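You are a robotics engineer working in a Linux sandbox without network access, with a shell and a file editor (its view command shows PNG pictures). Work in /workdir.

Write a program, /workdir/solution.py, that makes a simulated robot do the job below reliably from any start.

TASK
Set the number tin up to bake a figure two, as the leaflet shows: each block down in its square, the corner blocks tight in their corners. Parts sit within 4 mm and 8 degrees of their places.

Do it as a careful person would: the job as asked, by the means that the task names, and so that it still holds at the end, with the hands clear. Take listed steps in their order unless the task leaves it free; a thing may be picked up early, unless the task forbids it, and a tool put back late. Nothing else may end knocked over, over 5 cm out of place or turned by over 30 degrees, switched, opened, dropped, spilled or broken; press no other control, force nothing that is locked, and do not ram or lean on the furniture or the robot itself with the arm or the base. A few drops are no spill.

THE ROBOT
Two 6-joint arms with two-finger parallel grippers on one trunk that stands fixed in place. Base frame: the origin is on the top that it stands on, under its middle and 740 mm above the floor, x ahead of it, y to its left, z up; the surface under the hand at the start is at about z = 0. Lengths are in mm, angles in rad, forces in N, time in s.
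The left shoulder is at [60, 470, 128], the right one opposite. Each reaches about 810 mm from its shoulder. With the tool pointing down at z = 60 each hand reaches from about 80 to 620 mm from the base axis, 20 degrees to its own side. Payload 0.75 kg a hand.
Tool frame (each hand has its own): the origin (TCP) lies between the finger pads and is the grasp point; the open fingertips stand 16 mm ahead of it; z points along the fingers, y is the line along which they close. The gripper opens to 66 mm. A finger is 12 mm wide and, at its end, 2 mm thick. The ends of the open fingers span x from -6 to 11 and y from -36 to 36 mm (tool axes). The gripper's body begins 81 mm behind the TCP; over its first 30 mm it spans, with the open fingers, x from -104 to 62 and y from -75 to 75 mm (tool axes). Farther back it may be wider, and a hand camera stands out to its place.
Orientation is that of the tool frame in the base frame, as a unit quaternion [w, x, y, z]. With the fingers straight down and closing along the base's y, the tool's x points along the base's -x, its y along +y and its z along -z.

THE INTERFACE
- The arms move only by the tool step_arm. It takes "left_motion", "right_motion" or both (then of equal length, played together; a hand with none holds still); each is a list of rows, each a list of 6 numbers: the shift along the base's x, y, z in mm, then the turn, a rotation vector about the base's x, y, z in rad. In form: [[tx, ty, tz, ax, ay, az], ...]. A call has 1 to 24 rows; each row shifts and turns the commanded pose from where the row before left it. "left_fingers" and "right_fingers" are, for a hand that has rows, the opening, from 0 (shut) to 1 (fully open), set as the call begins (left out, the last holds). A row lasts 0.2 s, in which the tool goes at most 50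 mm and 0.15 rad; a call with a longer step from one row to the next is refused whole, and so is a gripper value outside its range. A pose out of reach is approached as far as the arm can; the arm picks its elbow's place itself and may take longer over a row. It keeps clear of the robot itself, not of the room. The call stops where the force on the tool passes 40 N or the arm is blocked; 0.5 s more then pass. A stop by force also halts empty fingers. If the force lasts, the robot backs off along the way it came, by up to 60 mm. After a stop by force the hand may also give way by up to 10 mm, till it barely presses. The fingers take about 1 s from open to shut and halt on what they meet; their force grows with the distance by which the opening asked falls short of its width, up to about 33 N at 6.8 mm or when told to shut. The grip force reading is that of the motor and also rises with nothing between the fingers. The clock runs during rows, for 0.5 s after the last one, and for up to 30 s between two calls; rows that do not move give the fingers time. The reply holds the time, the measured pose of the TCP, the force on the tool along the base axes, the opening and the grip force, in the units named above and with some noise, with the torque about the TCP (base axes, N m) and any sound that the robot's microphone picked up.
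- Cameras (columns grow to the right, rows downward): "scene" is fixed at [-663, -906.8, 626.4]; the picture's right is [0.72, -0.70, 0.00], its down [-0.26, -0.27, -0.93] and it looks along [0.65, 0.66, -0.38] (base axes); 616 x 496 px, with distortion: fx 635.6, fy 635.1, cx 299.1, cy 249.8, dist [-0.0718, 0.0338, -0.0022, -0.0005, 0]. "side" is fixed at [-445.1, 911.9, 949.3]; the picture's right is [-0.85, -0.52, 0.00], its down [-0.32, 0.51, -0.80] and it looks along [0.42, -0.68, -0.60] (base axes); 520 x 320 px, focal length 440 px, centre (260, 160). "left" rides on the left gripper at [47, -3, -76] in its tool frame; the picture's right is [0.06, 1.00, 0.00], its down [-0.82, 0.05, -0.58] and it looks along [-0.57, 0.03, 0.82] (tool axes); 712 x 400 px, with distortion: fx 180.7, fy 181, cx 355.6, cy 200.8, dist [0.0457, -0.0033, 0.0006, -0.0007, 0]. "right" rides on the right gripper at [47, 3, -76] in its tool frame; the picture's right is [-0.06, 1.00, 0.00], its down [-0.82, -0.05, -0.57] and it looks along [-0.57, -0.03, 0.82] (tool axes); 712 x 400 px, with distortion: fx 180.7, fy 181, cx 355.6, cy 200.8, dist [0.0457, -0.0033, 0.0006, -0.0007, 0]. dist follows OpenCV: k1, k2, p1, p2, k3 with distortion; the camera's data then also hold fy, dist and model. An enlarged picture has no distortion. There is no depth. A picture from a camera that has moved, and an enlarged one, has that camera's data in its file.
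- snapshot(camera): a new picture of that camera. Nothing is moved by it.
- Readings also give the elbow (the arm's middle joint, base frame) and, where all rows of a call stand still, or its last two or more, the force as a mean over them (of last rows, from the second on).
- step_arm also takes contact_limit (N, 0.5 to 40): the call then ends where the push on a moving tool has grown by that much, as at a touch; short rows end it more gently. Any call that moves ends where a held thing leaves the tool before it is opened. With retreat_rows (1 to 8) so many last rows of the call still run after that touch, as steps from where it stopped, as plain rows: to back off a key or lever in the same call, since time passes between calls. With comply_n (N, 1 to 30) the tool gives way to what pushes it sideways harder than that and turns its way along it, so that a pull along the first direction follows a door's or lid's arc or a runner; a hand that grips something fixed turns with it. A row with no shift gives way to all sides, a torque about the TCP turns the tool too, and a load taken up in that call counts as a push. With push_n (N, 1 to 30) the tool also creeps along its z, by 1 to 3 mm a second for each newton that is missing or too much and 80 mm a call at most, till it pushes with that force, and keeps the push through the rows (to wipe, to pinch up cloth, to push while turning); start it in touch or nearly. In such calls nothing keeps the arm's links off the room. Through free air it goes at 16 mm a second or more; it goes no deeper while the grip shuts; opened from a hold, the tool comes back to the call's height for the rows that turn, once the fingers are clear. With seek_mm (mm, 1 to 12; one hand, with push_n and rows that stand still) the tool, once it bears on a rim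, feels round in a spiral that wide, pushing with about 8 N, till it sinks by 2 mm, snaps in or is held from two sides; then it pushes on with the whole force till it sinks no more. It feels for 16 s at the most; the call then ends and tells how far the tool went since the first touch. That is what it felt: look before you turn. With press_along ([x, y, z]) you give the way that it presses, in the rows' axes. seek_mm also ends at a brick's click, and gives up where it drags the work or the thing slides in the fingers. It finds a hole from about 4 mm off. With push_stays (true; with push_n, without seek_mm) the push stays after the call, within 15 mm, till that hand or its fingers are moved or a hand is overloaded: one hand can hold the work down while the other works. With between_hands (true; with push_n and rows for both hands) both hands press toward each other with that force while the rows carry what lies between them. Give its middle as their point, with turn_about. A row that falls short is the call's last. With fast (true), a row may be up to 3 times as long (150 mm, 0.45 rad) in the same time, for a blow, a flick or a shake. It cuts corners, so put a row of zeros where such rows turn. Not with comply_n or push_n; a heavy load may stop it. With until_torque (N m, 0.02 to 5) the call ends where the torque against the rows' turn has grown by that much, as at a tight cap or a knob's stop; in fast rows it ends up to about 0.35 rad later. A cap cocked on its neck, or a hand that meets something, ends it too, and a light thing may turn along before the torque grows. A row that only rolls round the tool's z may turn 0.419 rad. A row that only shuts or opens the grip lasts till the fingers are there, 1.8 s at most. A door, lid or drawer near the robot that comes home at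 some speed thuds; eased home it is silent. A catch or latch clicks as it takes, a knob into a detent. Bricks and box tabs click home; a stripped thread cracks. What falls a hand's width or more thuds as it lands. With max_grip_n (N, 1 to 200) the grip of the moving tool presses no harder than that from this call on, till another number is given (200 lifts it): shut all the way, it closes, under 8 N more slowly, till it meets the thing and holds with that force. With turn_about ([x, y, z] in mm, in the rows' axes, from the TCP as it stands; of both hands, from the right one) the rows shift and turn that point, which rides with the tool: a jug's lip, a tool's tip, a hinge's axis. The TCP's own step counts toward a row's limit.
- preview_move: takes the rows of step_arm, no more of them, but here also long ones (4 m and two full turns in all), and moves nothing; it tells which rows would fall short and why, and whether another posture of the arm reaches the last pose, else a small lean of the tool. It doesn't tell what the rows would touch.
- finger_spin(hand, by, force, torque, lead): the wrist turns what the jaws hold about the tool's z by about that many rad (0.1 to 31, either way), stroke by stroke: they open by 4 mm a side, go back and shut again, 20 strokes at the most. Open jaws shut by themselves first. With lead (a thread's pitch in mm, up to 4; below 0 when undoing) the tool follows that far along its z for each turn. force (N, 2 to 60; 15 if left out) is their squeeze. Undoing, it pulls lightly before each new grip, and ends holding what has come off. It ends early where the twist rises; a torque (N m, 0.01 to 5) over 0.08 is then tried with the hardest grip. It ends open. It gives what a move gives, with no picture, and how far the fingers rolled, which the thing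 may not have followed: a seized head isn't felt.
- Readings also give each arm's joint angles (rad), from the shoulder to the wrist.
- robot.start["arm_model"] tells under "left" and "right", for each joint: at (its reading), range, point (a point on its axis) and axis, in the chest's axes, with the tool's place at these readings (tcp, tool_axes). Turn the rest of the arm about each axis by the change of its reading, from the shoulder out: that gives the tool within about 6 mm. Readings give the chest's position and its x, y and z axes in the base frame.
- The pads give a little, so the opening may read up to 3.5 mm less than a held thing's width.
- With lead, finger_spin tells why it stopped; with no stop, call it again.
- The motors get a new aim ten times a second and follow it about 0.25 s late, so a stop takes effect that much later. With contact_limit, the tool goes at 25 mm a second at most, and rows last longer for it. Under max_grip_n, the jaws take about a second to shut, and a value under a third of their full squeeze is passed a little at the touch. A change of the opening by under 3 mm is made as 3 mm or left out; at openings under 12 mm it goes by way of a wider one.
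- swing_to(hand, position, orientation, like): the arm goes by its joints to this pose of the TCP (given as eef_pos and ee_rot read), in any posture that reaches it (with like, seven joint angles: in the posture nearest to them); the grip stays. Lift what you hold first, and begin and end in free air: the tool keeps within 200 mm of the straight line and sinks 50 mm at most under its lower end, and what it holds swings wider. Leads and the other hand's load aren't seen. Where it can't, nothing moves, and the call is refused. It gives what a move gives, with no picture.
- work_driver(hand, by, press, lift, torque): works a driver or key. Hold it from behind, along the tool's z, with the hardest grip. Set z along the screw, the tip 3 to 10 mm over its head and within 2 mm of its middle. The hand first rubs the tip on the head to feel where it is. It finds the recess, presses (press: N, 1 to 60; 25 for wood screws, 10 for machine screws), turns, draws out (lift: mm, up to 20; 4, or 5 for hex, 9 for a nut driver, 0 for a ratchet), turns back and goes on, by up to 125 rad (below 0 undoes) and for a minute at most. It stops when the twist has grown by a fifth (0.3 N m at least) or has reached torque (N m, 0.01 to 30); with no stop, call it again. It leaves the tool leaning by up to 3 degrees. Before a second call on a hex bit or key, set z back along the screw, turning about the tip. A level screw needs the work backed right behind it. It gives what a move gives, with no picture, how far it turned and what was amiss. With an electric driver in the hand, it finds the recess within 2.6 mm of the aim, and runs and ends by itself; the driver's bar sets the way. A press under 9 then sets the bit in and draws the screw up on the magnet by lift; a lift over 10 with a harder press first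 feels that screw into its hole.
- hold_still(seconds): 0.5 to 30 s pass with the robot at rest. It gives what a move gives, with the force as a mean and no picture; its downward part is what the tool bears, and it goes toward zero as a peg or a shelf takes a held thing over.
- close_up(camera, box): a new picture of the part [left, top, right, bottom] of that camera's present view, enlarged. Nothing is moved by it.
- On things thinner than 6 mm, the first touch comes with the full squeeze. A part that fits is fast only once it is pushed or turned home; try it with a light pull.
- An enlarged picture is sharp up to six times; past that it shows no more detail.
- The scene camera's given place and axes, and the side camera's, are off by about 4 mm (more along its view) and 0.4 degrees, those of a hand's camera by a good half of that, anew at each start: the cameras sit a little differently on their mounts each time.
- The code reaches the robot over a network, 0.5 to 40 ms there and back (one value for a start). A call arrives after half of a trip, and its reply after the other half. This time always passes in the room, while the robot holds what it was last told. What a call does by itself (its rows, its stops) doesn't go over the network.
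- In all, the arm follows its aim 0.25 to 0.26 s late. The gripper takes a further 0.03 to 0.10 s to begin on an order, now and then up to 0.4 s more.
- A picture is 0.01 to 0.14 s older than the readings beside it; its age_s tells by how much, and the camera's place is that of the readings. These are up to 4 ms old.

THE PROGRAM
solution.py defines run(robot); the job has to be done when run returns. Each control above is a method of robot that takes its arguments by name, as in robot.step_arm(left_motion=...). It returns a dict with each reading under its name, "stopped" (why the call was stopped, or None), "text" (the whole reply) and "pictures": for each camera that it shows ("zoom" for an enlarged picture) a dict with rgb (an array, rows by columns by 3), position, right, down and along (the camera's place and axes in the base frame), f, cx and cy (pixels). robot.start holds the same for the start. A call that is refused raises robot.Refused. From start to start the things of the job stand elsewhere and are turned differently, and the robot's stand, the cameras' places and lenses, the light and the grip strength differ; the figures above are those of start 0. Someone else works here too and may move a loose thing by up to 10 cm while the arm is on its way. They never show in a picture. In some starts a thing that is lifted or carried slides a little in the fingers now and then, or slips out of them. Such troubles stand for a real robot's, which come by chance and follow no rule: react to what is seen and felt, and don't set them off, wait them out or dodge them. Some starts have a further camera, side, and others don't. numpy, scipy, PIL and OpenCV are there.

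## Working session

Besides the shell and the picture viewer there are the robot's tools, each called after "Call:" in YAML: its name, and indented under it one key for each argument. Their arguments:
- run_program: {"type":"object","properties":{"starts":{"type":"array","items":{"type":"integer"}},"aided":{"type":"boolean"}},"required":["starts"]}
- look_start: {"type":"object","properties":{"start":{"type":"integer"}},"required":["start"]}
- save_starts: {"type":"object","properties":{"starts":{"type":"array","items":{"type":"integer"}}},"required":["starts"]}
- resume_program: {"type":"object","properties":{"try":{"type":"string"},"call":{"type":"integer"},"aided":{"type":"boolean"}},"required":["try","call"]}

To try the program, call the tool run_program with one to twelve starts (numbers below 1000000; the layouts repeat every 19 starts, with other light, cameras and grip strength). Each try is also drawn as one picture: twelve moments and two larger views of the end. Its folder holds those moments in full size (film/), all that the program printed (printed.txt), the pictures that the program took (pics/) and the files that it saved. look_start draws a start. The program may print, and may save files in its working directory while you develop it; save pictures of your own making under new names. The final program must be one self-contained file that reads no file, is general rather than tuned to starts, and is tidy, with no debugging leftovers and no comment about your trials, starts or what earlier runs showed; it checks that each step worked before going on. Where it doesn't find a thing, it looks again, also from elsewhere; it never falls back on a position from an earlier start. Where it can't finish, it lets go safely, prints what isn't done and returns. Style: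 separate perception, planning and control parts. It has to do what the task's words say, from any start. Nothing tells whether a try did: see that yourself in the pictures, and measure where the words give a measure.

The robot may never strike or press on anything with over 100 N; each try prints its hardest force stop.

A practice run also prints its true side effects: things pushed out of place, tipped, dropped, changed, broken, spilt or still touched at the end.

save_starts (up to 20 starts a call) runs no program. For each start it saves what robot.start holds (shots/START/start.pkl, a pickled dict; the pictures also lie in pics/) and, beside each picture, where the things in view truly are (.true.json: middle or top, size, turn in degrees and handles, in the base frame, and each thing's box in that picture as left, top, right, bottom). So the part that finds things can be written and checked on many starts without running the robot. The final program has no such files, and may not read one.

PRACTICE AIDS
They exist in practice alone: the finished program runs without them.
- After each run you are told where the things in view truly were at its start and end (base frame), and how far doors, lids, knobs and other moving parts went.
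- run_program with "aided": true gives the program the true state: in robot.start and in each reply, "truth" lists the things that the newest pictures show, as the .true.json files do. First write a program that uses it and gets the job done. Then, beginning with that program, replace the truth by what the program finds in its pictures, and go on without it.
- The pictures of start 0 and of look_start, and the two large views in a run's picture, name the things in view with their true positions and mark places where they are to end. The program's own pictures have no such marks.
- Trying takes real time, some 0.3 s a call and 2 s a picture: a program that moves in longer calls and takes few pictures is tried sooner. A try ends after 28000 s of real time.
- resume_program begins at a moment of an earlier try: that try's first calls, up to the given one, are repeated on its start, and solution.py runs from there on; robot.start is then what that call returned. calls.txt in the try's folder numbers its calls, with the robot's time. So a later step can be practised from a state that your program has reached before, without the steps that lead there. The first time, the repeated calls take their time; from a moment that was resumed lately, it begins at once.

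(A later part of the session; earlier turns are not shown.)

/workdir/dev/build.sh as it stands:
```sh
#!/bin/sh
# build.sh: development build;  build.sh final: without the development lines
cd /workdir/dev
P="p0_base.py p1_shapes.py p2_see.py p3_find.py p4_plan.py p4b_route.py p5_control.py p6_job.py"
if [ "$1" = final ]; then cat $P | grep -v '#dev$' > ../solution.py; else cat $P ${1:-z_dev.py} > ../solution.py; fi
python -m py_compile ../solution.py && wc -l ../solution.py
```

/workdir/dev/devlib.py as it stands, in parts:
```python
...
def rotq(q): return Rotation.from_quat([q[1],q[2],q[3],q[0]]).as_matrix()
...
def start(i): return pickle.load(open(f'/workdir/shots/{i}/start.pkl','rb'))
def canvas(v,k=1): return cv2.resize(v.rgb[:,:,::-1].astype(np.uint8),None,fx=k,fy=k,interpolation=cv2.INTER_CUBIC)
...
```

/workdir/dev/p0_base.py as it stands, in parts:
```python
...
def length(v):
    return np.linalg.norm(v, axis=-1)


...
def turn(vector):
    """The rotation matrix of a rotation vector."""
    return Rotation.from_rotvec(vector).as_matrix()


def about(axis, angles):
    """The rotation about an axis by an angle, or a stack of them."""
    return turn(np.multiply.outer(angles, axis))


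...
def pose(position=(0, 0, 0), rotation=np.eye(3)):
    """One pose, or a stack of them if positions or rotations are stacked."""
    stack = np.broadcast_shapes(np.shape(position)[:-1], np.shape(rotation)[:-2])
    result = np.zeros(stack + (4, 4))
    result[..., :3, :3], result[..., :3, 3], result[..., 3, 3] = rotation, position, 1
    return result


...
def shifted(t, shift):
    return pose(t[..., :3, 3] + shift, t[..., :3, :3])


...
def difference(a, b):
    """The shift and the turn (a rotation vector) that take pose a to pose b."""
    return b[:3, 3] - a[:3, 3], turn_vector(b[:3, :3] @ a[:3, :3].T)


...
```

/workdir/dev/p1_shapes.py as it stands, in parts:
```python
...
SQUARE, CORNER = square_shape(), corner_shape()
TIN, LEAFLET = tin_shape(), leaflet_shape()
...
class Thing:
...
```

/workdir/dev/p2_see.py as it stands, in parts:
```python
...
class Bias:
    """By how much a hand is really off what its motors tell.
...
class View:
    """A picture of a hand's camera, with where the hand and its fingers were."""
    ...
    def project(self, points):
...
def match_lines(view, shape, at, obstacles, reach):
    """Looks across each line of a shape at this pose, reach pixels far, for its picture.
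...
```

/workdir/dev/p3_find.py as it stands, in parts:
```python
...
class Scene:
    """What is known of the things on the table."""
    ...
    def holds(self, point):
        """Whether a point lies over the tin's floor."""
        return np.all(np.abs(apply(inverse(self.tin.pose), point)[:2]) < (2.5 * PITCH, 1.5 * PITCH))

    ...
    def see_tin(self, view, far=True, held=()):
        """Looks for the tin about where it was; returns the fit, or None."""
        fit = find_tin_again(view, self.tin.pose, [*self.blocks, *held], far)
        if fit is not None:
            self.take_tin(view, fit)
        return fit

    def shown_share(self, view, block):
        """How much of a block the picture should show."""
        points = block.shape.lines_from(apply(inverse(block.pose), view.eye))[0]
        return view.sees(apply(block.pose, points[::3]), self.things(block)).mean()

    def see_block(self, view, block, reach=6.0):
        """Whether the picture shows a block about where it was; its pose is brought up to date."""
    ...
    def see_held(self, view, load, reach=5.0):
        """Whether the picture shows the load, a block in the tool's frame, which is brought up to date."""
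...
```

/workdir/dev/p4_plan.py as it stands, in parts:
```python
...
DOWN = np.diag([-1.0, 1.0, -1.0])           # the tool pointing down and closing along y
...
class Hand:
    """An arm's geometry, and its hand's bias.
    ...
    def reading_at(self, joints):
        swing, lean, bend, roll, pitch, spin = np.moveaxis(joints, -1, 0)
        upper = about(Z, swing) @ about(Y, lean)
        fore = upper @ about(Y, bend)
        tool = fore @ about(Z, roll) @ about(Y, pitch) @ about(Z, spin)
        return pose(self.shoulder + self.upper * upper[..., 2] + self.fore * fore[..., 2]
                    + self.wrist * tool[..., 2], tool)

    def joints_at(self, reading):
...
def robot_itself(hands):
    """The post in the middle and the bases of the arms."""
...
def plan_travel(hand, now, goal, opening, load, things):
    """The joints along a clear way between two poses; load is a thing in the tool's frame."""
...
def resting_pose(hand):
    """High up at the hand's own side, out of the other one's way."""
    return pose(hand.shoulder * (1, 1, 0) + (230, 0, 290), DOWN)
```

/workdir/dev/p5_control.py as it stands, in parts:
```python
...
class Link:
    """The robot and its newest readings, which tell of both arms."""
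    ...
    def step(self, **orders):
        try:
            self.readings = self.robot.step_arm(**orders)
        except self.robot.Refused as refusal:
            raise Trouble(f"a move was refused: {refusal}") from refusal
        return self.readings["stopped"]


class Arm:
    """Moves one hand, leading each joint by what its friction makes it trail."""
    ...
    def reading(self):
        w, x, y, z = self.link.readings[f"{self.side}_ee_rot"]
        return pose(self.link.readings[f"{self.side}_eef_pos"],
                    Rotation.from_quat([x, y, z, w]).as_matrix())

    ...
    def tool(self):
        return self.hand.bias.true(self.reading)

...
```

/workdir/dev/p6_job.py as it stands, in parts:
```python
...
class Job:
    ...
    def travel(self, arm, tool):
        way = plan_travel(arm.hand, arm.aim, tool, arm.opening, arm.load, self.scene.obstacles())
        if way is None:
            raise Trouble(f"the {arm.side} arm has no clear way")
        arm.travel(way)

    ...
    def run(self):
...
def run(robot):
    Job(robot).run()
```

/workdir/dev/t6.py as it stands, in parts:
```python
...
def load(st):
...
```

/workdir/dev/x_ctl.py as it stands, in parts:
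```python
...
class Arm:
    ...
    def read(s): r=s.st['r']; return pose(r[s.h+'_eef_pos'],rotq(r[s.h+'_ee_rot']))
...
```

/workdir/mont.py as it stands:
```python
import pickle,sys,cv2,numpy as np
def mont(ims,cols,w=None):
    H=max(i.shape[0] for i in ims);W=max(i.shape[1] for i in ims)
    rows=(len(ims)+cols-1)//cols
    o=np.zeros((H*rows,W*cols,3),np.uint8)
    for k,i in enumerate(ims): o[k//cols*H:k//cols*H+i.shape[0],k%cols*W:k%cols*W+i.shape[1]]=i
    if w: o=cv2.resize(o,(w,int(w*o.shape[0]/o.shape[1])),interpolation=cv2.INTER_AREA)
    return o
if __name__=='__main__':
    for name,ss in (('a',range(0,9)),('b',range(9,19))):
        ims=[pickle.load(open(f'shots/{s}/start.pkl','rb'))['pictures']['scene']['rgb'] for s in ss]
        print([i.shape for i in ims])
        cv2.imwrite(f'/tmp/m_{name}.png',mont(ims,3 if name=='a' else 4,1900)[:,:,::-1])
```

```bash
cd /workdir/dev; cat > t12.py <<'E'
from devlib import *
def jac(H,q):
    T=H.reading_at(q); J=[]
    for j in range(6):
        d=np.zeros(6); d[j]=1e-5; s,w=difference(T,H.reading_at(q+d)); J.append(np.r_[s/1e3,w]/1e-5)
    return np.array(J)
def series(run,h):
    P=pickle.load(open(f'../runs/{run}/log.pkl','rb')); moves=P[-1]; st=int(run.split('start')[1])
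    s=P[0] if isinstance(P[0],dict) else start(st%19); H=Hand(h,s['arm_model'][h],np.array(s['chest position'])); rd=lambda r:pose(r[h+'_eef_pos'],rotq(r[h+'_ee_rot']))
    C=rd(s); out=[]; cq=H.joints_at(C); q0=cq
    for m in moves:
        n,k,r=m if len(m)==3 else (0,*m)
        if h+'_motion' not in k: continue
        path=[cq]
        for row in k[h+'_motion']: C=pose(C[:3,3]+row[:3],turn(row[3:])@C[:3,:3]); path.append(H.joints_at(C))
        cq=path[-1]; q=H.joints_at(rd(r)); tau=jac(H,q)@np.r_[r[h+'_contact_force'],r[h+'_torque']]
        out.append(dict(n=n,path=np.array(path),c=cq,q=q,q0=q0,tau=tau,p=rd(r)[:3,3],w=r[h+'_gripper_width'])); q0=q
    return out
if __name__=='__main__':
  o=series(sys.argv[1],sys.argv[2]); a,b=int(sys.argv[3]),int(sys.argv[4])
  for c in o:
    if a<=c['n']<=b: print(c['n'],'dq',((c['q']-c['q0'])*1e3).round().astype(int),'cmd-q',((c['c']-c['q'])*1e3).round().astype(int),'tau',c['tau'].round(2))
  D=np.diff([c['c']-c['q'] for c in o],axis=0); T=np.diff([c['tau'] for c in o],axis=0); small=np.array([np.abs(c['q']-c['q0']).max()<0.25 for c in o[1:]])
  for j in range(6):
    k=(D[small,j]@T[small,j])/(D[small,j]@D[small,j]); print(j,'K',round(k,1),'resid mrad',(1e3*np.std(T[small,j]/k-D[small,j])).round(1))
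E
python t12.py 010_start12 left 27 72
```

```text
27 dq [ -396  1040 -1240    -9   243 -2365] cmd-q [ -5  10 -13  16  -2 -10] tau [-0.04  1.42  2.53 -0.01  1.47 -0.01]
29 dq [  12  -40  152   13 -140    0] cmd-q [ -7 -22   5  22 -17 -11] tau [-0.09  0.97 -1.82 -0.08 -1.93 -0.02]
31 dq [   0   -1   94  -17 -126   42] cmd-q [ -7  10   7  18 -21 -16] tau [ 0.05 -0.37 -0.17  0.08  0.15  0.03]
33 dq [ -4  15  27  15 -26  16] cmd-q [ -6 -10   5  25 -13 -11] tau [-0.19  0.28 -1.04 -0.07 -0.89  0.04]
35 dq [  6  -1   1 -21  -4  14] cmd-q [ -5  12 -19  23  -9 -11] tau [-0.06  1.21  2.05  0.    1.13 -0.03]
37 dq [  2   1  10   2 -10 -21] cmd-q [ -1 -17   4  14 -16 -14] tau [-0.11  0.49 -1.5   0.05 -1.34  0.06]
39 dq [  7  -1 -16 -12  13  18] cmd-q [ -6   2 -12  20  -7  -8] tau [-0.1   1.28  2.1   0.03  0.99 -0.02]
40 dq [ -8   0  30  12 -31  -7] cmd-q [-10  12  -6  21  -6 -13] tau [ 0.37 -1.17 -0.49  0.19  0.08 -0.01]
42 dq [-2  0  1  2  0 -3] cmd-q [ -7  12  -7  19  -6 -10] tau [-0.23  0.23  0.53 -0.1   0.23  0.01]
43 dq [ -8 -36 -93   6 129  -3] cmd-q [ -3 -19  -9  20  -7  -7] tau [ 0.23  1.3   0.66  0.03 -0.21 -0.02]
45 dq [ 0  0 -3  0  3  0] cmd-q [ -3 -19  -6  20 -10  -7] tau [-0.23  1.24  0.47 -0.16 -0.31 -0.01]
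46 dq [  455  -660   736    13   -87 -1313] cmd-q [  0   4  10  -1 -14  -6] tau [ 0.23  0.06 -1.78  0.27 -1.04  0.02]
48 dq [ -30   36  179   16 -208  -55] cmd-q [  4  35  -5  -3 -10   2] tau [-0.25 -0.29 -0.13 -0.2   0.24 -0.06]
50 dq [  9  66  28  -6 -81   9] cmd-q [ 5 32 -7 -8 -9  6] tau [-0.17 -0.84 -0.83  0.04  0.09  0.06]
52 dq [-1  0  2  0 -2 -1] cmd-q [ 6 32 -8 -8 -7  7] tau [-0.   -1.4  -1.49  0.11  0.04  0.01]
53 dq [   4  -99 -177   -2  276   16] cmd-q [  2   1  -9 -11  -4   2] tau [ 0.04  1.24  0.95  0.04 -0.3   0.  ]
55 dq [ -491   887 -1273    23   414 -1073] cmd-q [ 10   1  -1 -20 -12   0] tau [ 0.05  1.72  2.74 -0.07  1.89  0.02]
57 dq [ -2   0  76 -14 -67 -24] cmd-q [  7   1   9 -25 -22   4] tau [ 0.22  0.1  -0.14  0.16 -0.12  0.02]
59 dq [  -3    5  122   -4 -141    0] cmd-q [  8   1  13 -21 -23   6] tau [-0.13 -0.1   0.23  0.02  0.35  0.04]
61 dq [  7  -4  48  14 -38  -2] cmd-q [ 11 -27  14 -22 -19  11] tau [-0.23 -0.33 -2.83 -0.03 -2.48  0.05]
63 dq [-6 -4  1 -5 10  2] cmd-q [  7 -32  12 -26 -16  11] tau [-0.08  1.04 -1.39  0.04 -1.94  0.  ]
65 dq [ -2  -5 -20   8   9  -2] cmd-q [  7  -7  -1 -18 -16   6] tau [ 0.34  1.93  2.27 -0.05  1.04  0.02]
67 dq [-3  3  1  7  5 -4] cmd-q [  7  -2  18 -16 -18   5] tau [-0.03 -0.14 -0.13 -0.09 -0.14 -0.03]
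68 dq [  0   6  30   2 -32  -2] cmd-q [  6   2   9 -15 -22   5] tau [ 0.09  0.14 -0.07 -0.04 -0.06 -0.01]
70 dq [ 0 -1  4  0 -5  0] cmd-q [  6   3   5 -16 -16   5] tau [-0.19 -1.28 -1.13 -0.08 -0.31 -0.01]
71 dq [  -3   -2 -126    3  134   12] cmd-q [  7 -32   1 -20 -13   6] tau [ 0.11  1.7   0.49  0.03 -0.53 -0.03]
0 K -26.9 resid mrad 14.4
1 K -35.2 resid mrad 41.7
2 K -181.4 resid mrad 7.8
3 K -20.7 resid mrad 9.8
4 K 55.9 resid mrad 25.9
5 K -2.0 resid mrad 21.1
```

```bash
cd /workdir/dev; cat > x4.py <<'E'


import pickle
def run(robot):
    link=Link(robot); s=robot.start; np.set_printoptions(precision=1,suppress=True,linewidth=200)
    arms=[Arm(link,Hand(h,s['arm_model'][h],np.array(s['chest position']))) for h in ('left','right')]
    things=robot_itself([a.hand for a in arms]); LOG=[]
    def go(a,T): a.travel(plan_travel(a.hand,a.tool,T,66,None,things))
    for a,o in (arms,arms[::-1]):
        go(o,resting_pose(o.hand)); H=a.hand
        P=pose((260,20*H.outward[1],140),about(Z,0.6*H.outward[1])@DOWN); go(a,P)
        cmd=[a.wanted+a.lead]
        def send(path,tag,rest=2):
            rows=[]; q0=a.joints; c0=cmd[0]
            for c in path:
                rows.append(np.concatenate(difference(H.reading_at(cmd[0]),H.reading_at(c))).tolist()); cmd[0]=c
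            link.step(**{a.side+'_motion':rows+[[0.]*6]*rest}); LOG.append((a.side,tag,c0,np.array(path),q0,a.joints)); return cmd[0]-a.joints
        sg=np.array([1,1,1,1,-1,1.]); A=np.array([14,32,24,20,24,20])*1e-3
        ramp=lambda a,b,n:list(np.linspace(a,b,n+1)[1:])
        c=cmd[0]; E=[]
        for k in (-1,1,-1,1,-1,1): E.append(send(ramp(cmd[0],c+k*sg*A,4),'wig'))
        E=np.array(E); b=sg*(E[1::2].mean(0)-E[0::2].mean(0))/2
        print(a.side,'b',b*1e3,'sd',(E[1::2].std(0)+E[0::2].std(0))*500)
        # slow ramps in single calls
        for k in (-1,1):
            for i in range(16): send([cmd[0]+k*sg*(2*b+np.array([5,12,12,8,10,8])*1e-3)/16],'ramp',0)
        rng=np.random.default_rng(1); T=[shifted(P,rng.uniform(-3,3,3)) for _ in range(12)]
        def report(name,errs): errs=np.array(errs[1:]); print('  ',name,'rms',np.sqrt((errs**2).mean(0)),'max',np.abs(errs).max(0))
        # direct
        edge=cmd[0]-a.joints; centre=edge-sg*b; errs=[]
        for t in T:
            q=H.joints_at(t); q0=a.joints; s_=np.sign(q-q0); goal=q+centre+s_*b
            e=send(ramp(q0+centre+s_*b*0.8,goal,2),'direct'); slid=(a.joints-q0)*s_>0.002
            centre=np.where(slid,centre+0.5*(e-s_*b-centre),centre); errs.append(a.reading[:3,3]-t[:3,3])
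        report('direct',errs)
        for name,back,n in (('uni',np.array([4,7,9,6,8,6])*1e-3,3),('uni2',np.array([6,12,16,8,14,8])*1e-3,3),('unifast',np.array([4,7,9,6,8,6])*1e-3,1)):
            edge=centre+sg*b; errs=[]
            for t in T:
                q=H.joints_at(t); goal=q+edge; low=goal-sg*(2*b+back)
                e=send([low,low,goal-sg*back]+ramp(goal-sg*back,goal,n),name); edge=edge+0.7*(e-edge); errs.append(a.reading[:3,3]-t[:3,3])
            report(name,errs)
        errs=[]
        for t in T:
            q=H.joints_at(t); goal=q+centre
            e=send([goal+sg*k*(b+np.array([4,7,9,6,8,6])*1e-3*m) for k,m in ((-1,1.3),(1,1.1),(-1,.9),(1,.7),(-1,.55),(1,.4),(-1,.3),(1,.2),(-1,.1),(1,0),(0,0))],'degauss'); centre=centre+0.7*(e-centre); errs.append(a.reading[:3,3]-t[:3,3])
        report('degauss',errs)
        a.wanted=a.joints; a.lead=np.zeros(6)
    pickle.dump(LOG,open('log.pkl','wb'))
E
./build.sh x4.py
```

```text
1640 ../solution.py
```

Call:
run_program:
  starts: [12,25,27]
  aided: true

```text
start 12: the program ran to its end; ended at 336 s after 200 calls; force stops 0; side effects: none; picture: runs/011_start12/film.png
truly, at the start (base frame, mm): number tin middle [268.0, 9.0, 25.0], turned -90.0 degrees; square tin block middle [219.0, 355.0, 41.0], turned 69.0 degrees; square tin block middle [195.0, 255.0, 41.0], turned 14.0 degrees; square tin block middle [300.0, 314.0, 41.0], turned 145.0 degrees; square tin block middle [317.0, 157.0, 41.0], turned 34.0 degrees; corner tin block middle [183.0, -158.0, 41.0], turned 177.0 degrees; corner tin block middle [188.0, -334.0, 33.0], turned 78.0 degrees; corner tin block middle [384.0, -167.0, 41.0], turned -85.0 degrees; corner tin block middle [377.0, -307.0, 41.0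], turned -85.0 degrees; number tin leaflet middle [525.0, 8.0, 133.0], turned -90.0 degrees; corner block board middle [280.0, -205.0, 4.0], turned -90.0 degrees; square block board middle [266.0, 254.0, 4.0], turned -103.0 degrees
truly, at the end (base frame, mm): number tin middle [268.0, 9.0, 25.0], turned -90.0 degrees; square tin block middle [219.0, 355.0, 41.0], turned 69.0 degrees; square tin block middle [195.0, 255.0, 41.0], turned 14.0 degrees; square tin block middle [300.0, 314.0, 41.0], turned 145.0 degrees; square tin block middle [317.0, 157.0, 41.0], turned 34.0 degrees; corner tin block middle [183.0, -158.0, 41.0], turned 177.0 degrees; corner tin block middle [188.0, -334.0, 33.0], turned 78.0 degrees; corner tin block middle [384.0, -167.0, 41.0], turned -85.0 degrees; corner tin block middle [377.0, -307.0, 41.0], turned -85.0 degrees; corner block board middle [280.0, -205.0, 4.0], turned -90.0 degrees; number tin leaflet middle [525.0, 8.0, 133.0], turned -90.0 degrees; square block board middle [266.0, 254.0, 4.0], turned -103.0 degrees
left b [ 0.7 14.8  4.8  3.4  2.  -1.1] sd [1.4 3.6 6.  1.7 4.5 1.9]
   direct rms [0.8 0.7 0.9] max [2.1 1.6 1.6]
   uni rms [0.9 0.5 1.1] max [1.9 1.  1.9]
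   uni2 rms [0.6 0.7 0.7] max [1.  1.3 1.7]
   unifast rms [1.2 1.1 1.5] max [1.7 1.7 3.5]
   degauss rms [1.  1.1 1.9] max [1.8 1.9 4.1]
right b [ 1.8 16.6 -1.8  3.6 -2.8  1.1] sd [1.3 4.4 5.4 0.7 3.1 2.5]
   direct rms [1.4 1.9 2.6] max [2.  3.8 4.8]
   uni rms [0.7 0.9 1.5] max [1.3 1.8 3.1]
   uni2 rms [0.9 0.5 1.2] max [1.7 1.1 3.3]
   unifast rms [0.9 1.4 1.8] max [2.3 2.2 3. ]
   degauss rms [1.5 1.1 3.1] max [2.8 2.6 5.1]

start 25: the program ran to its end; ended at 334 s after 200 calls; force stops 0; side effects: none; picture: runs/011_start25/film.png
truly, at the start (base frame, mm): number tin middle [201.0, -17.0, 25.0], turned -88.0 degrees; square tin block middle [199.0, 315.0, 41.0], turned 4.0 degrees; square tin block middle [138.0, 154.0, 41.0], turned -61.0 degrees; square tin block middle [304.0, 235.0, 41.0], turned 39.0 degrees; square tin block middle [266.0, 137.0, 41.0], turned -106.0 degrees; corner tin block middle [182.0, -207.0, 41.0], turned -90.0 degrees; corner tin block middle [203.0, -398.0, 25.0], turned 19.0 degrees; corner tin block middle [275.0, -181.0, 41.0], turned -39.0 degrees; corner tin block middle [351.0, -330.0, 37.0], turned 0.0 degrees; number tin leaflet middle [476.0, -39.0, 133.0], turned -96.0 degrees; corner block board middle [230.0, -255.0, 4.0], turned -90.0 degrees; square block board middle [236.0, 218.0, 4.0], turned -92.0 degrees
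truly, at the end (base frame, mm): number tin middle [201.0, -17.0, 25.0], turned -88.0 degrees; square tin block middle [199.0, 315.0, 41.0], turned 4.0 degrees; square tin block middle [138.0, 154.0, 41.0], turned -61.0 degrees; square tin block middle [304.0, 235.0, 41.0], turned 39.0 degrees; square tin block middle [266.0, 137.0, 41.0], turned -106.0 degrees; corner tin block middle [182.0, -207.0, 41.0], turned -90.0 degrees; corner tin block middle [203.0, -398.0, 25.0], turned 19.0 degrees; corner tin block middle [275.0, -181.0, 41.0], turned -39.0 degrees; corner tin block middle [351.0, -330.0, 37.0], turned 0.0 degrees; number tin leaflet middle [476.0, -39.0, 133.0], turned -96.0 degrees; square block board middle [236.0, 218.0, 4.0], turned -92.0 degrees; corner block board middle [230.0, -255.0, 4.0], turned -90.0 degrees
left b [ 1.2 18.6 -1.7  3.7 -2.7  0.1] sd [1.2 2.4 4.6 1.7 3.  1.5]
   direct rms [0.8 1.2 3.6] max [1.5 2.1 6.3]
   uni rms [0.6 0.6 0.6] max [1.2 1.  0.9]
   uni2 rms [0.4 0.8 1.6] max [0.6 1.4 3.1]
   unifast rms [0.5 0.5 1.3] max [1.  1.1 2.5]
   degauss rms [0.8 0.6 1.3] max [1.5 1.2 2.8]
right b [ 2.5 14.5  3.5  3.  -1.2  2.4] sd [1.  1.1 3.3 1.3 2.8 2.5]
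   direct rms [0.9 0.9 1.6] max [2.1 1.5 2.6]
   uni rms [0.7 0.7 1.1] max [1.4 1.2 2.7]
   uni2 rms [0.9 0.8 1.1] max [1.7 1.4 2.3]
   unifast rms [1.  0.7 1. ] max [2.  1.  1.9]
   degauss rms [0.7 0.7 1.5] max [1.3 1.3 2.6]

start 27: the program ran to its end; ended at 335 s after 200 calls; force stops 0; side effects: none; picture: runs/011_start27/film.png
truly, at the start (base frame, mm): number tin middle [202.0, 28.0, 25.0], turned -96.0 degrees; square tin block middle [136.0, 343.0, 41.0], turned 74.0 degrees; square tin block middle [113.0, 208.0, 38.0], turned 108.0 degrees; square tin block middle [265.0, 329.0, 41.0], turned 154.0 degrees; square tin block middle [261.0, 209.0, 41.0], turned -90.0 degrees; corner tin block middle [169.0, -188.0, 41.0], turned 130.0 degrees; corner tin block middle [188.0, -282.0, 41.0], turned 108.0 degrees; corner tin block middle [343.0, -192.0, 41.0], turned -117.0 degrees; corner tin block middle [269.0, -145.0, 41.0], turned -60.0 degrees; number tin leaflet middle [503.0, 40.0, 133.0], turned -90.0 degrees; square block board middle [230.0, 255.0, 4.0], turned -90.0 degrees; corner block board middle [241.0, -197.0, 4.0], turned -87.0 degrees
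truly, at the end (base frame, mm): number tin middle [202.0, 28.0, 25.0], turned -96.0 degrees; square tin block middle [136.0, 343.0, 41.0], turned 74.0 degrees; square tin block middle [113.0, 208.0, 38.0], turned 108.0 degrees; square tin block middle [265.0, 329.0, 41.0], turned 154.0 degrees; square tin block middle [261.0, 209.0, 41.0], turned -90.0 degrees; corner tin block middle [169.0, -188.0, 41.0], turned 130.0 degrees; corner tin block middle [188.0, -282.0, 41.0], turned 108.0 degrees; corner tin block middle [343.0, -192.0, 41.0], turned -117.0 degrees; corner tin block middle [269.0, -145.0, 41.0], turned -60.0 degrees; corner block board middle [241.0, -197.0, 4.0], turned -87.0 degrees; number tin leaflet middle [503.0, 40.0, 133.0], turned -90.0 degrees; square block board middle [230.0, 255.0, 4.0], turned -90.0 degrees
left b [ 1.5 16.7  0.2  4.5 -1.9  2.7] sd [0.7 2.4 3.4 1.8 4.  1.9]
   direct rms [0.9 0.9 2.6] max [2.1 1.5 4.3]
   uni rms [0.6 0.7 1.2] max [1.4 1.4 2.1]
   uni2 rms [0.4 0.3 0.9] max [0.7 0.6 1.9]
   unifast rms [0.3 0.6 0.9] max [0.5 1.1 2.1]
   degauss rms [0.4 0.8 1.4] max [0.7 1.6 2.1]
right b [ 2.5 15.7  3.2  1.   0.9  3.1] sd [0.8 2.4 3.1 1.3 2.3 2.2]
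   direct rms [0.7 1.  2.5] max [1.2 1.5 3.6]
   uni rms [0.6 0.3 1.2] max [1.2 0.6 2.5]
   uni2 rms [0.5 0.5 0.9] max [1.1 1.  2.3]
   unifast rms [0.6 0.4 0.9] max [1.1 0.9 2.1]
   degauss rms [0.6 0.8 1.9] max [0.9 1.8 3.8]
```

```bash
cd /workdir/dev; cat > t13.py <<'E'
from devlib import *
L=pickle.load(open(f'../runs/{sys.argv[1]}/log.pkl','rb')); h=sys.argv[2]
L=[l for l in L if l[0]==h]; z=L[0][2]; zq=L[0][4]
for side,tag,c0,path,q0,q in L[int(sys.argv[3]):int(sys.argv[4])]:
    print(tag,'cmd',((path[-1]-z)*1e3).round().astype(int),'q',((q-z)*1e3).round().astype(int),'e',((path[-1]-q)*1e3).round().astype(int))
E
python t13.py 011_start25 left 0 38
```

```text
wig cmd [-14 -32 -24 -20  24 -20] q [-10 -20 -24 -13  28 -16] e [ -4 -12   0  -7  -4  -4]
wig cmd [ 14  32  24  20 -24  20] q [ 13   5  32  18 -27  20] e [ 1 27 -8  2  3  0]
wig cmd [-14 -32 -24 -20  24 -20] q [-13 -25 -14 -11  21 -22] e [ -1  -7 -10  -9   3   2]
wig cmd [ 14  32  24  20 -24  20] q [ 15   4  32  18 -31  20] e [-1 28 -8  2  7  0]
wig cmd [-14 -32 -24 -20  24 -20] q [-13 -18 -27 -17  29 -21] e [ -1 -14   3  -3  -5   1]
wig cmd [ 14  32  24  20 -24  20] q [ 13   9  24  20 -25  20] e [ 1 23  0  0  1  0]
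ramp cmd [ 14  29  23  19 -24  19] q [ 13   8  25  20 -26  20] e [ 0 21 -2 -1  2 -1]
ramp cmd [ 13  26  23  18 -23  19] q [ 13  10  25  21 -21  20] e [ 0 16 -2 -3 -2 -1]
ramp cmd [ 13  23  22  17 -23  18] q [ 12  10  26  20 -23  17] e [ 0 13 -3 -3  0  1]
ramp cmd [ 12  20  22  16 -23  18] q [ 14  10  22  19 -18  19] e [-2  9  0 -3 -5 -1]
ramp cmd [ 12  17  21  15 -23  17] q [ 14  11  20  19 -17  19] e [-2  6  2 -3 -6 -2]
ramp cmd [ 11  14  21  14 -22  17] q [ 13  10  20  19 -16  18] e [-2  4  1 -4 -6 -1]
ramp cmd [ 11  10  20  13 -22  16] q [ 13   8  22  16 -24  21] e [-3  2 -1 -2  2 -4]
ramp cmd [ 10   7  20  12 -22  16] q [ 13   8  21  16 -23  21] e [-3 -1 -2 -3  2 -5]
ramp cmd [ 10   4  19  11 -21  15] q [ 13  10  18  16 -15  20] e [-3 -6  2 -5 -6 -5]
ramp cmd [  9   1  19  10 -21  15] q [ 12   7  21  16 -21  18] e [-3 -5 -3 -5  0 -3]
ramp cmd [  9  -2  18   9 -21  14] q [ 12   7  20  16 -20  18] e [-3 -9 -2 -6 -1 -3]
ramp cmd [  8  -5  18   8 -21  14] q [ 12   5  17  14 -15  18] e [ -4 -10   1  -5  -5  -4]
ramp cmd [  8  -8  17   8 -20  13] q [ 11   2  19  13 -16  17] e [ -3 -10  -2  -6  -4  -4]
ramp cmd [  7 -11  16   7 -20  13] q [ 10   2  15  14 -10  16] e [ -3 -13   1  -7 -10  -4]
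ramp cmd [  7 -14  16   6 -20  12] q [ 10 -10  14   7 -17  11] e [-3 -4  2 -2 -2  1]
ramp cmd [  7 -17  15   5 -19  12] q [ 10 -10  14   7 -17  11] e [-4 -7  1 -3 -2  0]
ramp cmd [  7 -14  16   6 -20  12] q [  9 -10  14   9 -17  10] e [-2 -4  2 -4 -3  2]
ramp cmd [  7 -11  16   7 -20  13] q [  9 -10  13   9 -16  10] e [-2 -1  3 -3 -4  3]
ramp cmd [  8  -8  17   8 -20  13] q [  9 -11  15   9 -19   9] e [-1  3  2 -1 -1  4]
ramp cmd [  8  -5  18   8 -21  14] q [ 10 -12  19   7 -20  10] e [-1  7 -1  1 -1  4]
ramp cmd [  9  -2  18   9 -21  14] q [  9 -11  21   7 -23  10] e [ 0  9 -3  2  3  5]
ramp cmd [  9   1  19  10 -21  15] q [  9 -11  17  12 -14  10] e [ 0 12  1 -1 -7  5]
ramp cmd [ 10   4  19  11 -21  15] q [  9 -11  17  12 -13  10] e [ 1 15  2 -1 -8  6]
ramp cmd [ 10   7  20  12 -22  16] q [  9 -11  18  11 -20   9] e [ 1 18  2  1 -2  7]
ramp cmd [ 11  10  20  13 -22  16] q [  9  -8  18  14 -20   8] e [ 2 18  2  0 -2  8]
ramp cmd [ 11  14  21  14 -22  17] q [ 10  -7  18  14 -20  12] e [ 2 21  2  1 -2  5]
ramp cmd [ 12  17  21  15 -23  17] q [ 11  -4  19  14 -22  13] e [ 1 21  2  1  0  4]
ramp cmd [ 12  20  22  16 -23  18] q [ 11  -3  21  14 -23  13] e [ 1 23  1  2  0  5]
ramp cmd [ 13  23  22  17 -23  18] q [ 12  -1  23  15 -24  14] e [ 1 24 -1  2  0  5]
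ramp cmd [ 13  26  23  18 -23  19] q [ 13  -1  30  15 -29  14] e [ 0 27 -7  3  5  5]
ramp cmd [ 14  29  23  19 -24  19] q [ 14   7  31  16 -26  17] e [ 0 21 -7  3  2  2]
ramp cmd [ 14  32  24  20 -24  20] q [ 15   8  32  18 -28  18] e [-1 24 -8  2  4  2]
```

```bash
cd /workdir/dev; cat >> devlib.py <<'E'
SH=dict(S=SQUARE,C=CORNER,T=TIN,L=LEAFLET)
def looks(run): return {l['n']:l for l in pickle.load(open(glob.glob(f'/workdir/runs/{run}*/log.pkl')[0],'rb'))[0]}
def replay(run,l):
    f=glob.glob(f"/workdir/runs/{run}*/pics/{l['n']:03d}_*.png")[0]; b=Bias(); b.sag,b.rise,b.offset=l['bias']
    v=View(dict(l['pic'],rgb=cv2.imread(f)[:,:,::-1]),l['reading'],l['opening'],b,l['white']); sc=Scene([])
    for k,p,pl in l['things']:
        t=Thing(SH[k],p.copy())
        if k=='T': sc.tin=t
        elif k=='L': sc.leaflet=t
        else:
            sc.blocks.append(t)
            if pl: sc.placed[len(sc.placed)]=t
    return v,sc,l['load'] and Thing(SH[l['load'][0]],l['load'][1].copy())
def drawfit(im,v,shape,at,obst,k=1):
    pts,across,gap,found=match_lines(v,shape,at,obst,2.0)
    for u,f in zip((v.project(pts)+.5)*k-.5,found): cv2.circle(im,(int(round(u[0]*4)),int(round(u[1]*4))),4,(0,200,0) if f else (0,0,255),-1,cv2.LINE_AA,2)
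E
cat > t14.py <<'E'
from devlib import *
run=sys.argv[1]; L=looks(run); ims=[]
for n in map(int,sys.argv[2:]):
    v,sc,load=replay(run,L[n]); im=canvas(v); held=[]
    if load:
        sc.see_held(v,load); held=[Thing(load.shape,v.tool@load.pose)]
        if sc.holds(held[0].middle): sc.see_tin(v,False,held)
        held=[Thing(load.shape,v.tool@load.pose)]; drawfit(im,v,load.shape,held[0].pose,sc.things())
    else:
        for b in sc.blocks:
            if sc.shown_share(v,b)>0.4: sc.see_block(v,b); drawfit(im,v,b.shape,b.pose,sc.things(b))
    if sc.tin: drawfit(im,v,TIN,sc.tin.pose,sc.blocks+held)
    cv2.putText(im,str(n),(5,20),0,0.7,(0,255,255),2); ims.append(im)
cv2.imwrite('/tmp/v.png',mont(ims,2))
E
tail -22 ../runs/010_start12/log.txt | cut -c1-150; python t14.py 010_start12 23 30 41 69 100 157
```

```text
    [pic 145]
      corner at [ 362. -301.   32.] worth 0.87 hits 66 moved [0.5 1.  0.1] [0.1 0.1 0. ]
   grasp miss [-1.   1.9 -0.5]
   width 13.3
    [pic 148]
      held worth 0.85 hits 62 moved [-1.1 -0.9  1. ] [-2.   0.7 -0.1]
    [pic 151]
      held worth 0.83 hits 61 moved [ 0.3 -0.2  0.2] [ 0.4  0.2 -0.6]
      tin far=True hits 100 support 0.90 moved [2.2 8.  6. ] [3.8 0.7 3.6]
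   high: off aim [  0.9 -10.5 -13.6] [-5.8  0.  -3.7]; off place [-12.4 -23.9  66.4] force [-5.1, -9.7, -2.1]
    [pic 153]
      held worth 0.83 hits 61 moved [ 0.1 -0.1  0.2] [-0.1 -0.   0.1]
      tin far=False hits 102 support 0.94 moved [ 0.4  0.5 -0.4] [-0.1 -0.1  0.7]
   rim: off aim [-2.  -4.9 -9.3] [-1.1  0.9 -0.4]; off place [-15.3 -18.2  44.7] force [5.6, 10.7, 0.5]
    [pic 155]
      held worth 0.85 hits 63 moved [ 0.1  0.1 -0. ] [ 0.  -0.1  0.4]
      tin far=False hits 83 support 0.86 moved [-0.6  0.2 -2.1] [-0.1  0.2  0.5]
   low: off aim [-1.3 -2.2  1.9] [ 0.1 -0.2 -0.7]; off place [-14.6 -15.5  13.9] force [2.6, 6.2, 0.5]
    [pic 157]
      held worth 0.82 hits 50 moved [-0.1 -0.1  0. ] [ 0.3  0.1 -0.9]
      tin far=False hits 5 support 1.00 moved [-0.   0.3  0. ] [-0.   0.  -0.2]
TROUBLE the tin is not where it wasTraceback (most recent call last):
  File "/workdir/dev/t14.py", line 4, in <module>
    v,sc,load=replay(run,L[n]); im=canvas(v); held=[]
              ~~~~~~^^^^^^^^^^
  File "/workdir/dev/devlib.py", line 25, in replay
    f=glob.glob(f"/workdir/runs/{run}*/pics/{l['n']:03d}_*.png")[0]; b=Bias(); b.sag,b.rise,b.offset=l['bias']
      ~~~~~~~~~~~~~~~~~~~~~~~~~~~~~~~~~~~~~~~~~~~~~~~~~~~~~~~~~~^^^
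IndexError: list index out of range
```

View /tmp/v.png

```text
The path /tmp/v.png does not exist. Please provide a valid path.
```

```bash
cd /workdir/runs/010_start12; ls pics | tr '\n' ' '; cat printed.txt | tail -5; du -sh .
```

```text
000_left.json 000_left.png 000_right.json 000_right.png 000_scene.json 000_scene.png 000_side.json 000_side.png 004_zoom.json 004_zoom.png 006_zoom.json 006_zoom.png 008_zoom.json 008_zoom.png 011_right.json 011_right.png 015_zoom.json 015_zoom.png 018_zoom.json 018_zoom.png 020_zoom.json 020_zoom.png 024_zoom.json 024_zoom.png 027_zoom.json 027_zoom.png 029_zoom.json 029_zoom.png 033_zoom.json 033_zoom.png 036_zoom.json 036_zoom.png 038_zoom.json 038_zoom.png 041_zoom.json 041_zoom.png 043_zoom.json 043_zoom.png 046_zoom.json 046_zoom.png 048_zoom.json 048_zoom.png 052_zoom.json 052_zoom.png 056_zoom.json 056_zoom.png 060_zoom.json 060_zoom.png 062_zoom.json 062_zoom.png 064_zoom.json 064_zoom.png 068_zoom.json 068_zoom.png 071_zoom.json 071_zoom.png 073_zoom.json 073_zoom.png 076_zoom.json 076_zoom.png 078_zoom.json 078_zoom.png 081_zoom.json 081_zoom.png 083_zoom.json 083_zoom.png 087_zoom.json 087_zoom.png 091_zoom.json 091_zoom.png 096_zoom.json 096_zoom.png 098_zoom.json 098_zoom.png 100_zoom.json 100_zoom.png 102_zoom.json 102_zoom.png 105_zoom.json 105_zoom.png 108_zoom.json 108_zoom.png 110_zoom.json 110_zoom.png 112_zoom.json 112_zoom.png 115_zoom.json 115_zoom.png 117_zoom.json 117_zoom.png 119_zoom.json 119_zoom.png 123_zoom.json 123_zoom.png 126_zoom.json 126_zoom.png 130_zoom.json 130_zoom.png 132_zoom.json 132_zoom.png 134_zoom.json 134_zoom.png 136_zoom.json 136_zoom.png 138_zoom.json 138_zoom.png 142_zoom.json 142_zoom.png 146_zoom.json 146_zoom.png 148_zoom.json 148_zoom.png 150_zoom.json 150_zoom.png 153_zoom.json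 153_zoom.png 155_zoom.json 155_zoom.png 157_zoom.json 157_zoom.png 160_zoom.json 160_zoom.png 164_zoom.json 164_zoom.png 168_zoom.json 168_zoom.png 170_zoom.json 170_zoom.png 173_zoom.json 173_zoom.png 176_zoom.json 176_zoom.png 180_zoom.json 180_zoom.png 182_zoom.json 182_zoom.png 184_zoom.json 184_zoom.png 186_zoom.json 186_zoom.png TROUBLE the tin is not where it was
calls 157 looks 66 real s 502
27M	.
```

```bash
cd /workdir/dev; python - <<'E'
s=open('devlib.py').read()
s=s.replace("def looks(run): return {l['n']:l for l in pickle.load(open(glob.glob(f'/workdir/runs/{run}*/log.pkl')[0],'rb'))[0]}","""def rundir(run): return glob.glob(f'/workdir/runs/{run}' if '_' in run else f'/workdir/runs/*_start{run}')[-1] if '_' in run else sorted(glob.glob(f'/workdir/runs/*_start{run}'))[-1]
def looks(run):
    d=rundir(run); fs=[f for f in sorted(glob.glob(d+'/pics/*.png'),key=lambda f:int(os.path.basename(f).split('_')[0])) if not os.path.basename(f).startswith('000')]
    L=pickle.load(open(d+'/log.pkl','rb'))[0]; assert len(L)==len(fs),(len(L),len(fs))
    return {l['n']:dict(l,file=f) for l,f in zip(L,fs)}""")
s=s.replace("""f=glob.glob(f"/workdir/runs/{run}*/pics/{l['n']:03d}_*.png")[0];""","f=l['file'];")
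open('devlib.py','w').write(s)
E
python t14.py 010_start12 23 30 41 69 151 157 | cut -c1-120
```

```text
      square at [225. 353.  35.] worth 0.88 hits 118 moved [-0.2  0.1 -0.1] [ 0.2 -0.  -0.3]
      held worth 0.60 hits 79 moved [-0.3  1.  -0.2] [-1.2 -0.3 -1.5]
      tin far=False hits 197 support 0.99 moved [-0.4  0.3 -0.3] [-0.1 -0.1 -0.2]
      held worth 0.76 hits 59 moved [-0.3 -0.   0.1] [ 0.  -0.  -0.7]
      tin far=False hits 59 support 0.97 moved [-0.  -0.1  0.1] [ 0.  0. -0.]
      held worth 0.63 hits 73 moved [-0.2 -0.4 -0.3] [ 0.2 -0.4  0.4]
      tin far=False hits 157 support 0.99 moved [0.5 0.  0.2] [ 0.   0.1 -0. ]
      held worth 0.83 hits 61 moved [ 0.3 -0.2  0.2] [ 0.4  0.2 -0.6]
      tin far=False hits 25 support 0.23 moved [ 1.5 -0.6 -0.1] [-0.  -0.2  0.4]
      held worth 0.82 hits 50 moved [-0.1 -0.1  0. ] [ 0.3  0.1 -0.9]
      tin far=False hits 5 support 1.00 moved [-0.   0.3  0. ] [-0.   0.  -0.2]
```

View /tmp/v.png

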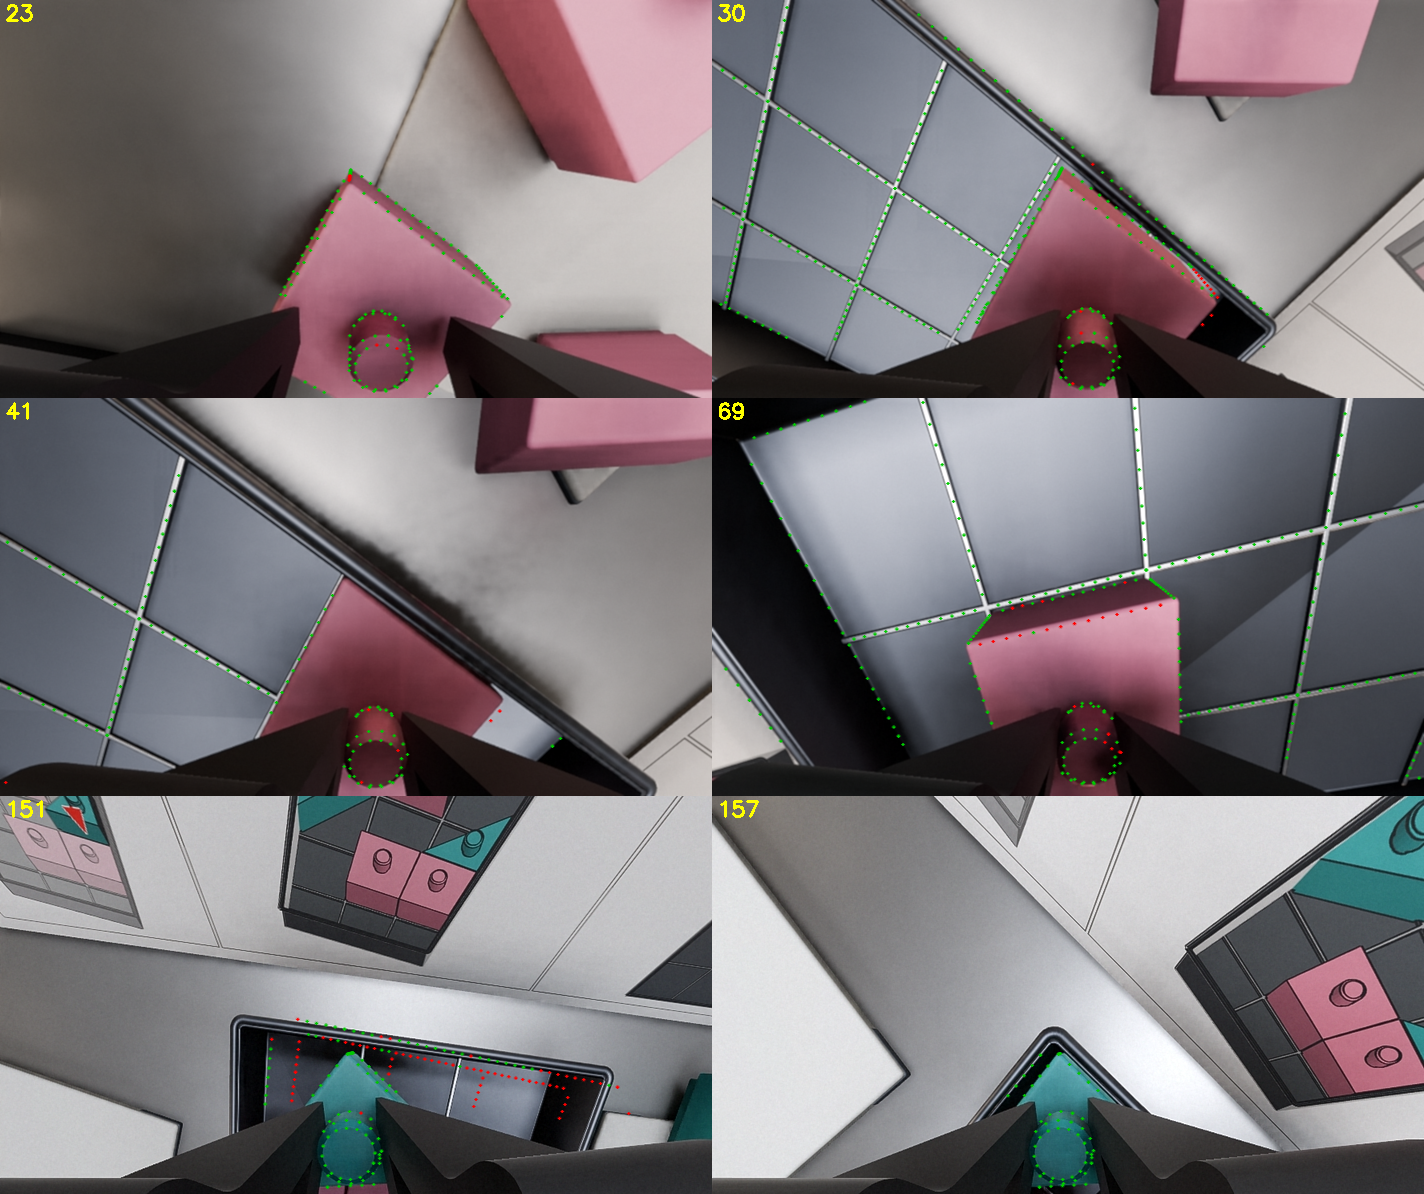

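```bash
cd /workdir/dev; cat > t15.py <<'E'
from devlib import *
run=sys.argv[1]; L=looks(run); ims=[]
for n in map(int,sys.argv[2:]):
    v,sc,load=replay(run,L[n]); k=3; im=canvas(v,k)
    if load: sc.see_held(v,load); at=v.tool@load.pose; sh=load.shape; ob=sc.things()
    else:
        b=min(sc.blocks,key=lambda b:length(b.middle-v.tool[:3,3])); sc.see_block(v,b); at=b.pose; sh=b.shape; ob=sc.things(b)
    drawfit(im,v,sh,at,ob,k); ims.append(im[150*k:400*k,220*k:520*k])
cv2.imwrite('/tmp/v.png',mont(ims,2))
E
python t15.py 010_start12 58 69 72 143 | cut -c1-120
```

```text
      held worth 0.65 hits 74 moved [ 0.1 -0.1 -0.8] [-0. -0. -0.]
      held worth 0.63 hits 73 moved [-0.2 -0.4 -0.3] [ 0.2 -0.4  0.4]
      square at [317.   9.  27.] worth 0.78 hits 101 moved [ 0.1 -1.   2.2] [-0.8  0.2 -0.8]
      corner at [ 360. -304.   32.] worth 0.79 hits 64 moved [ 1.3  3.7 -0.2] [0.6 0.2 0.4]
```

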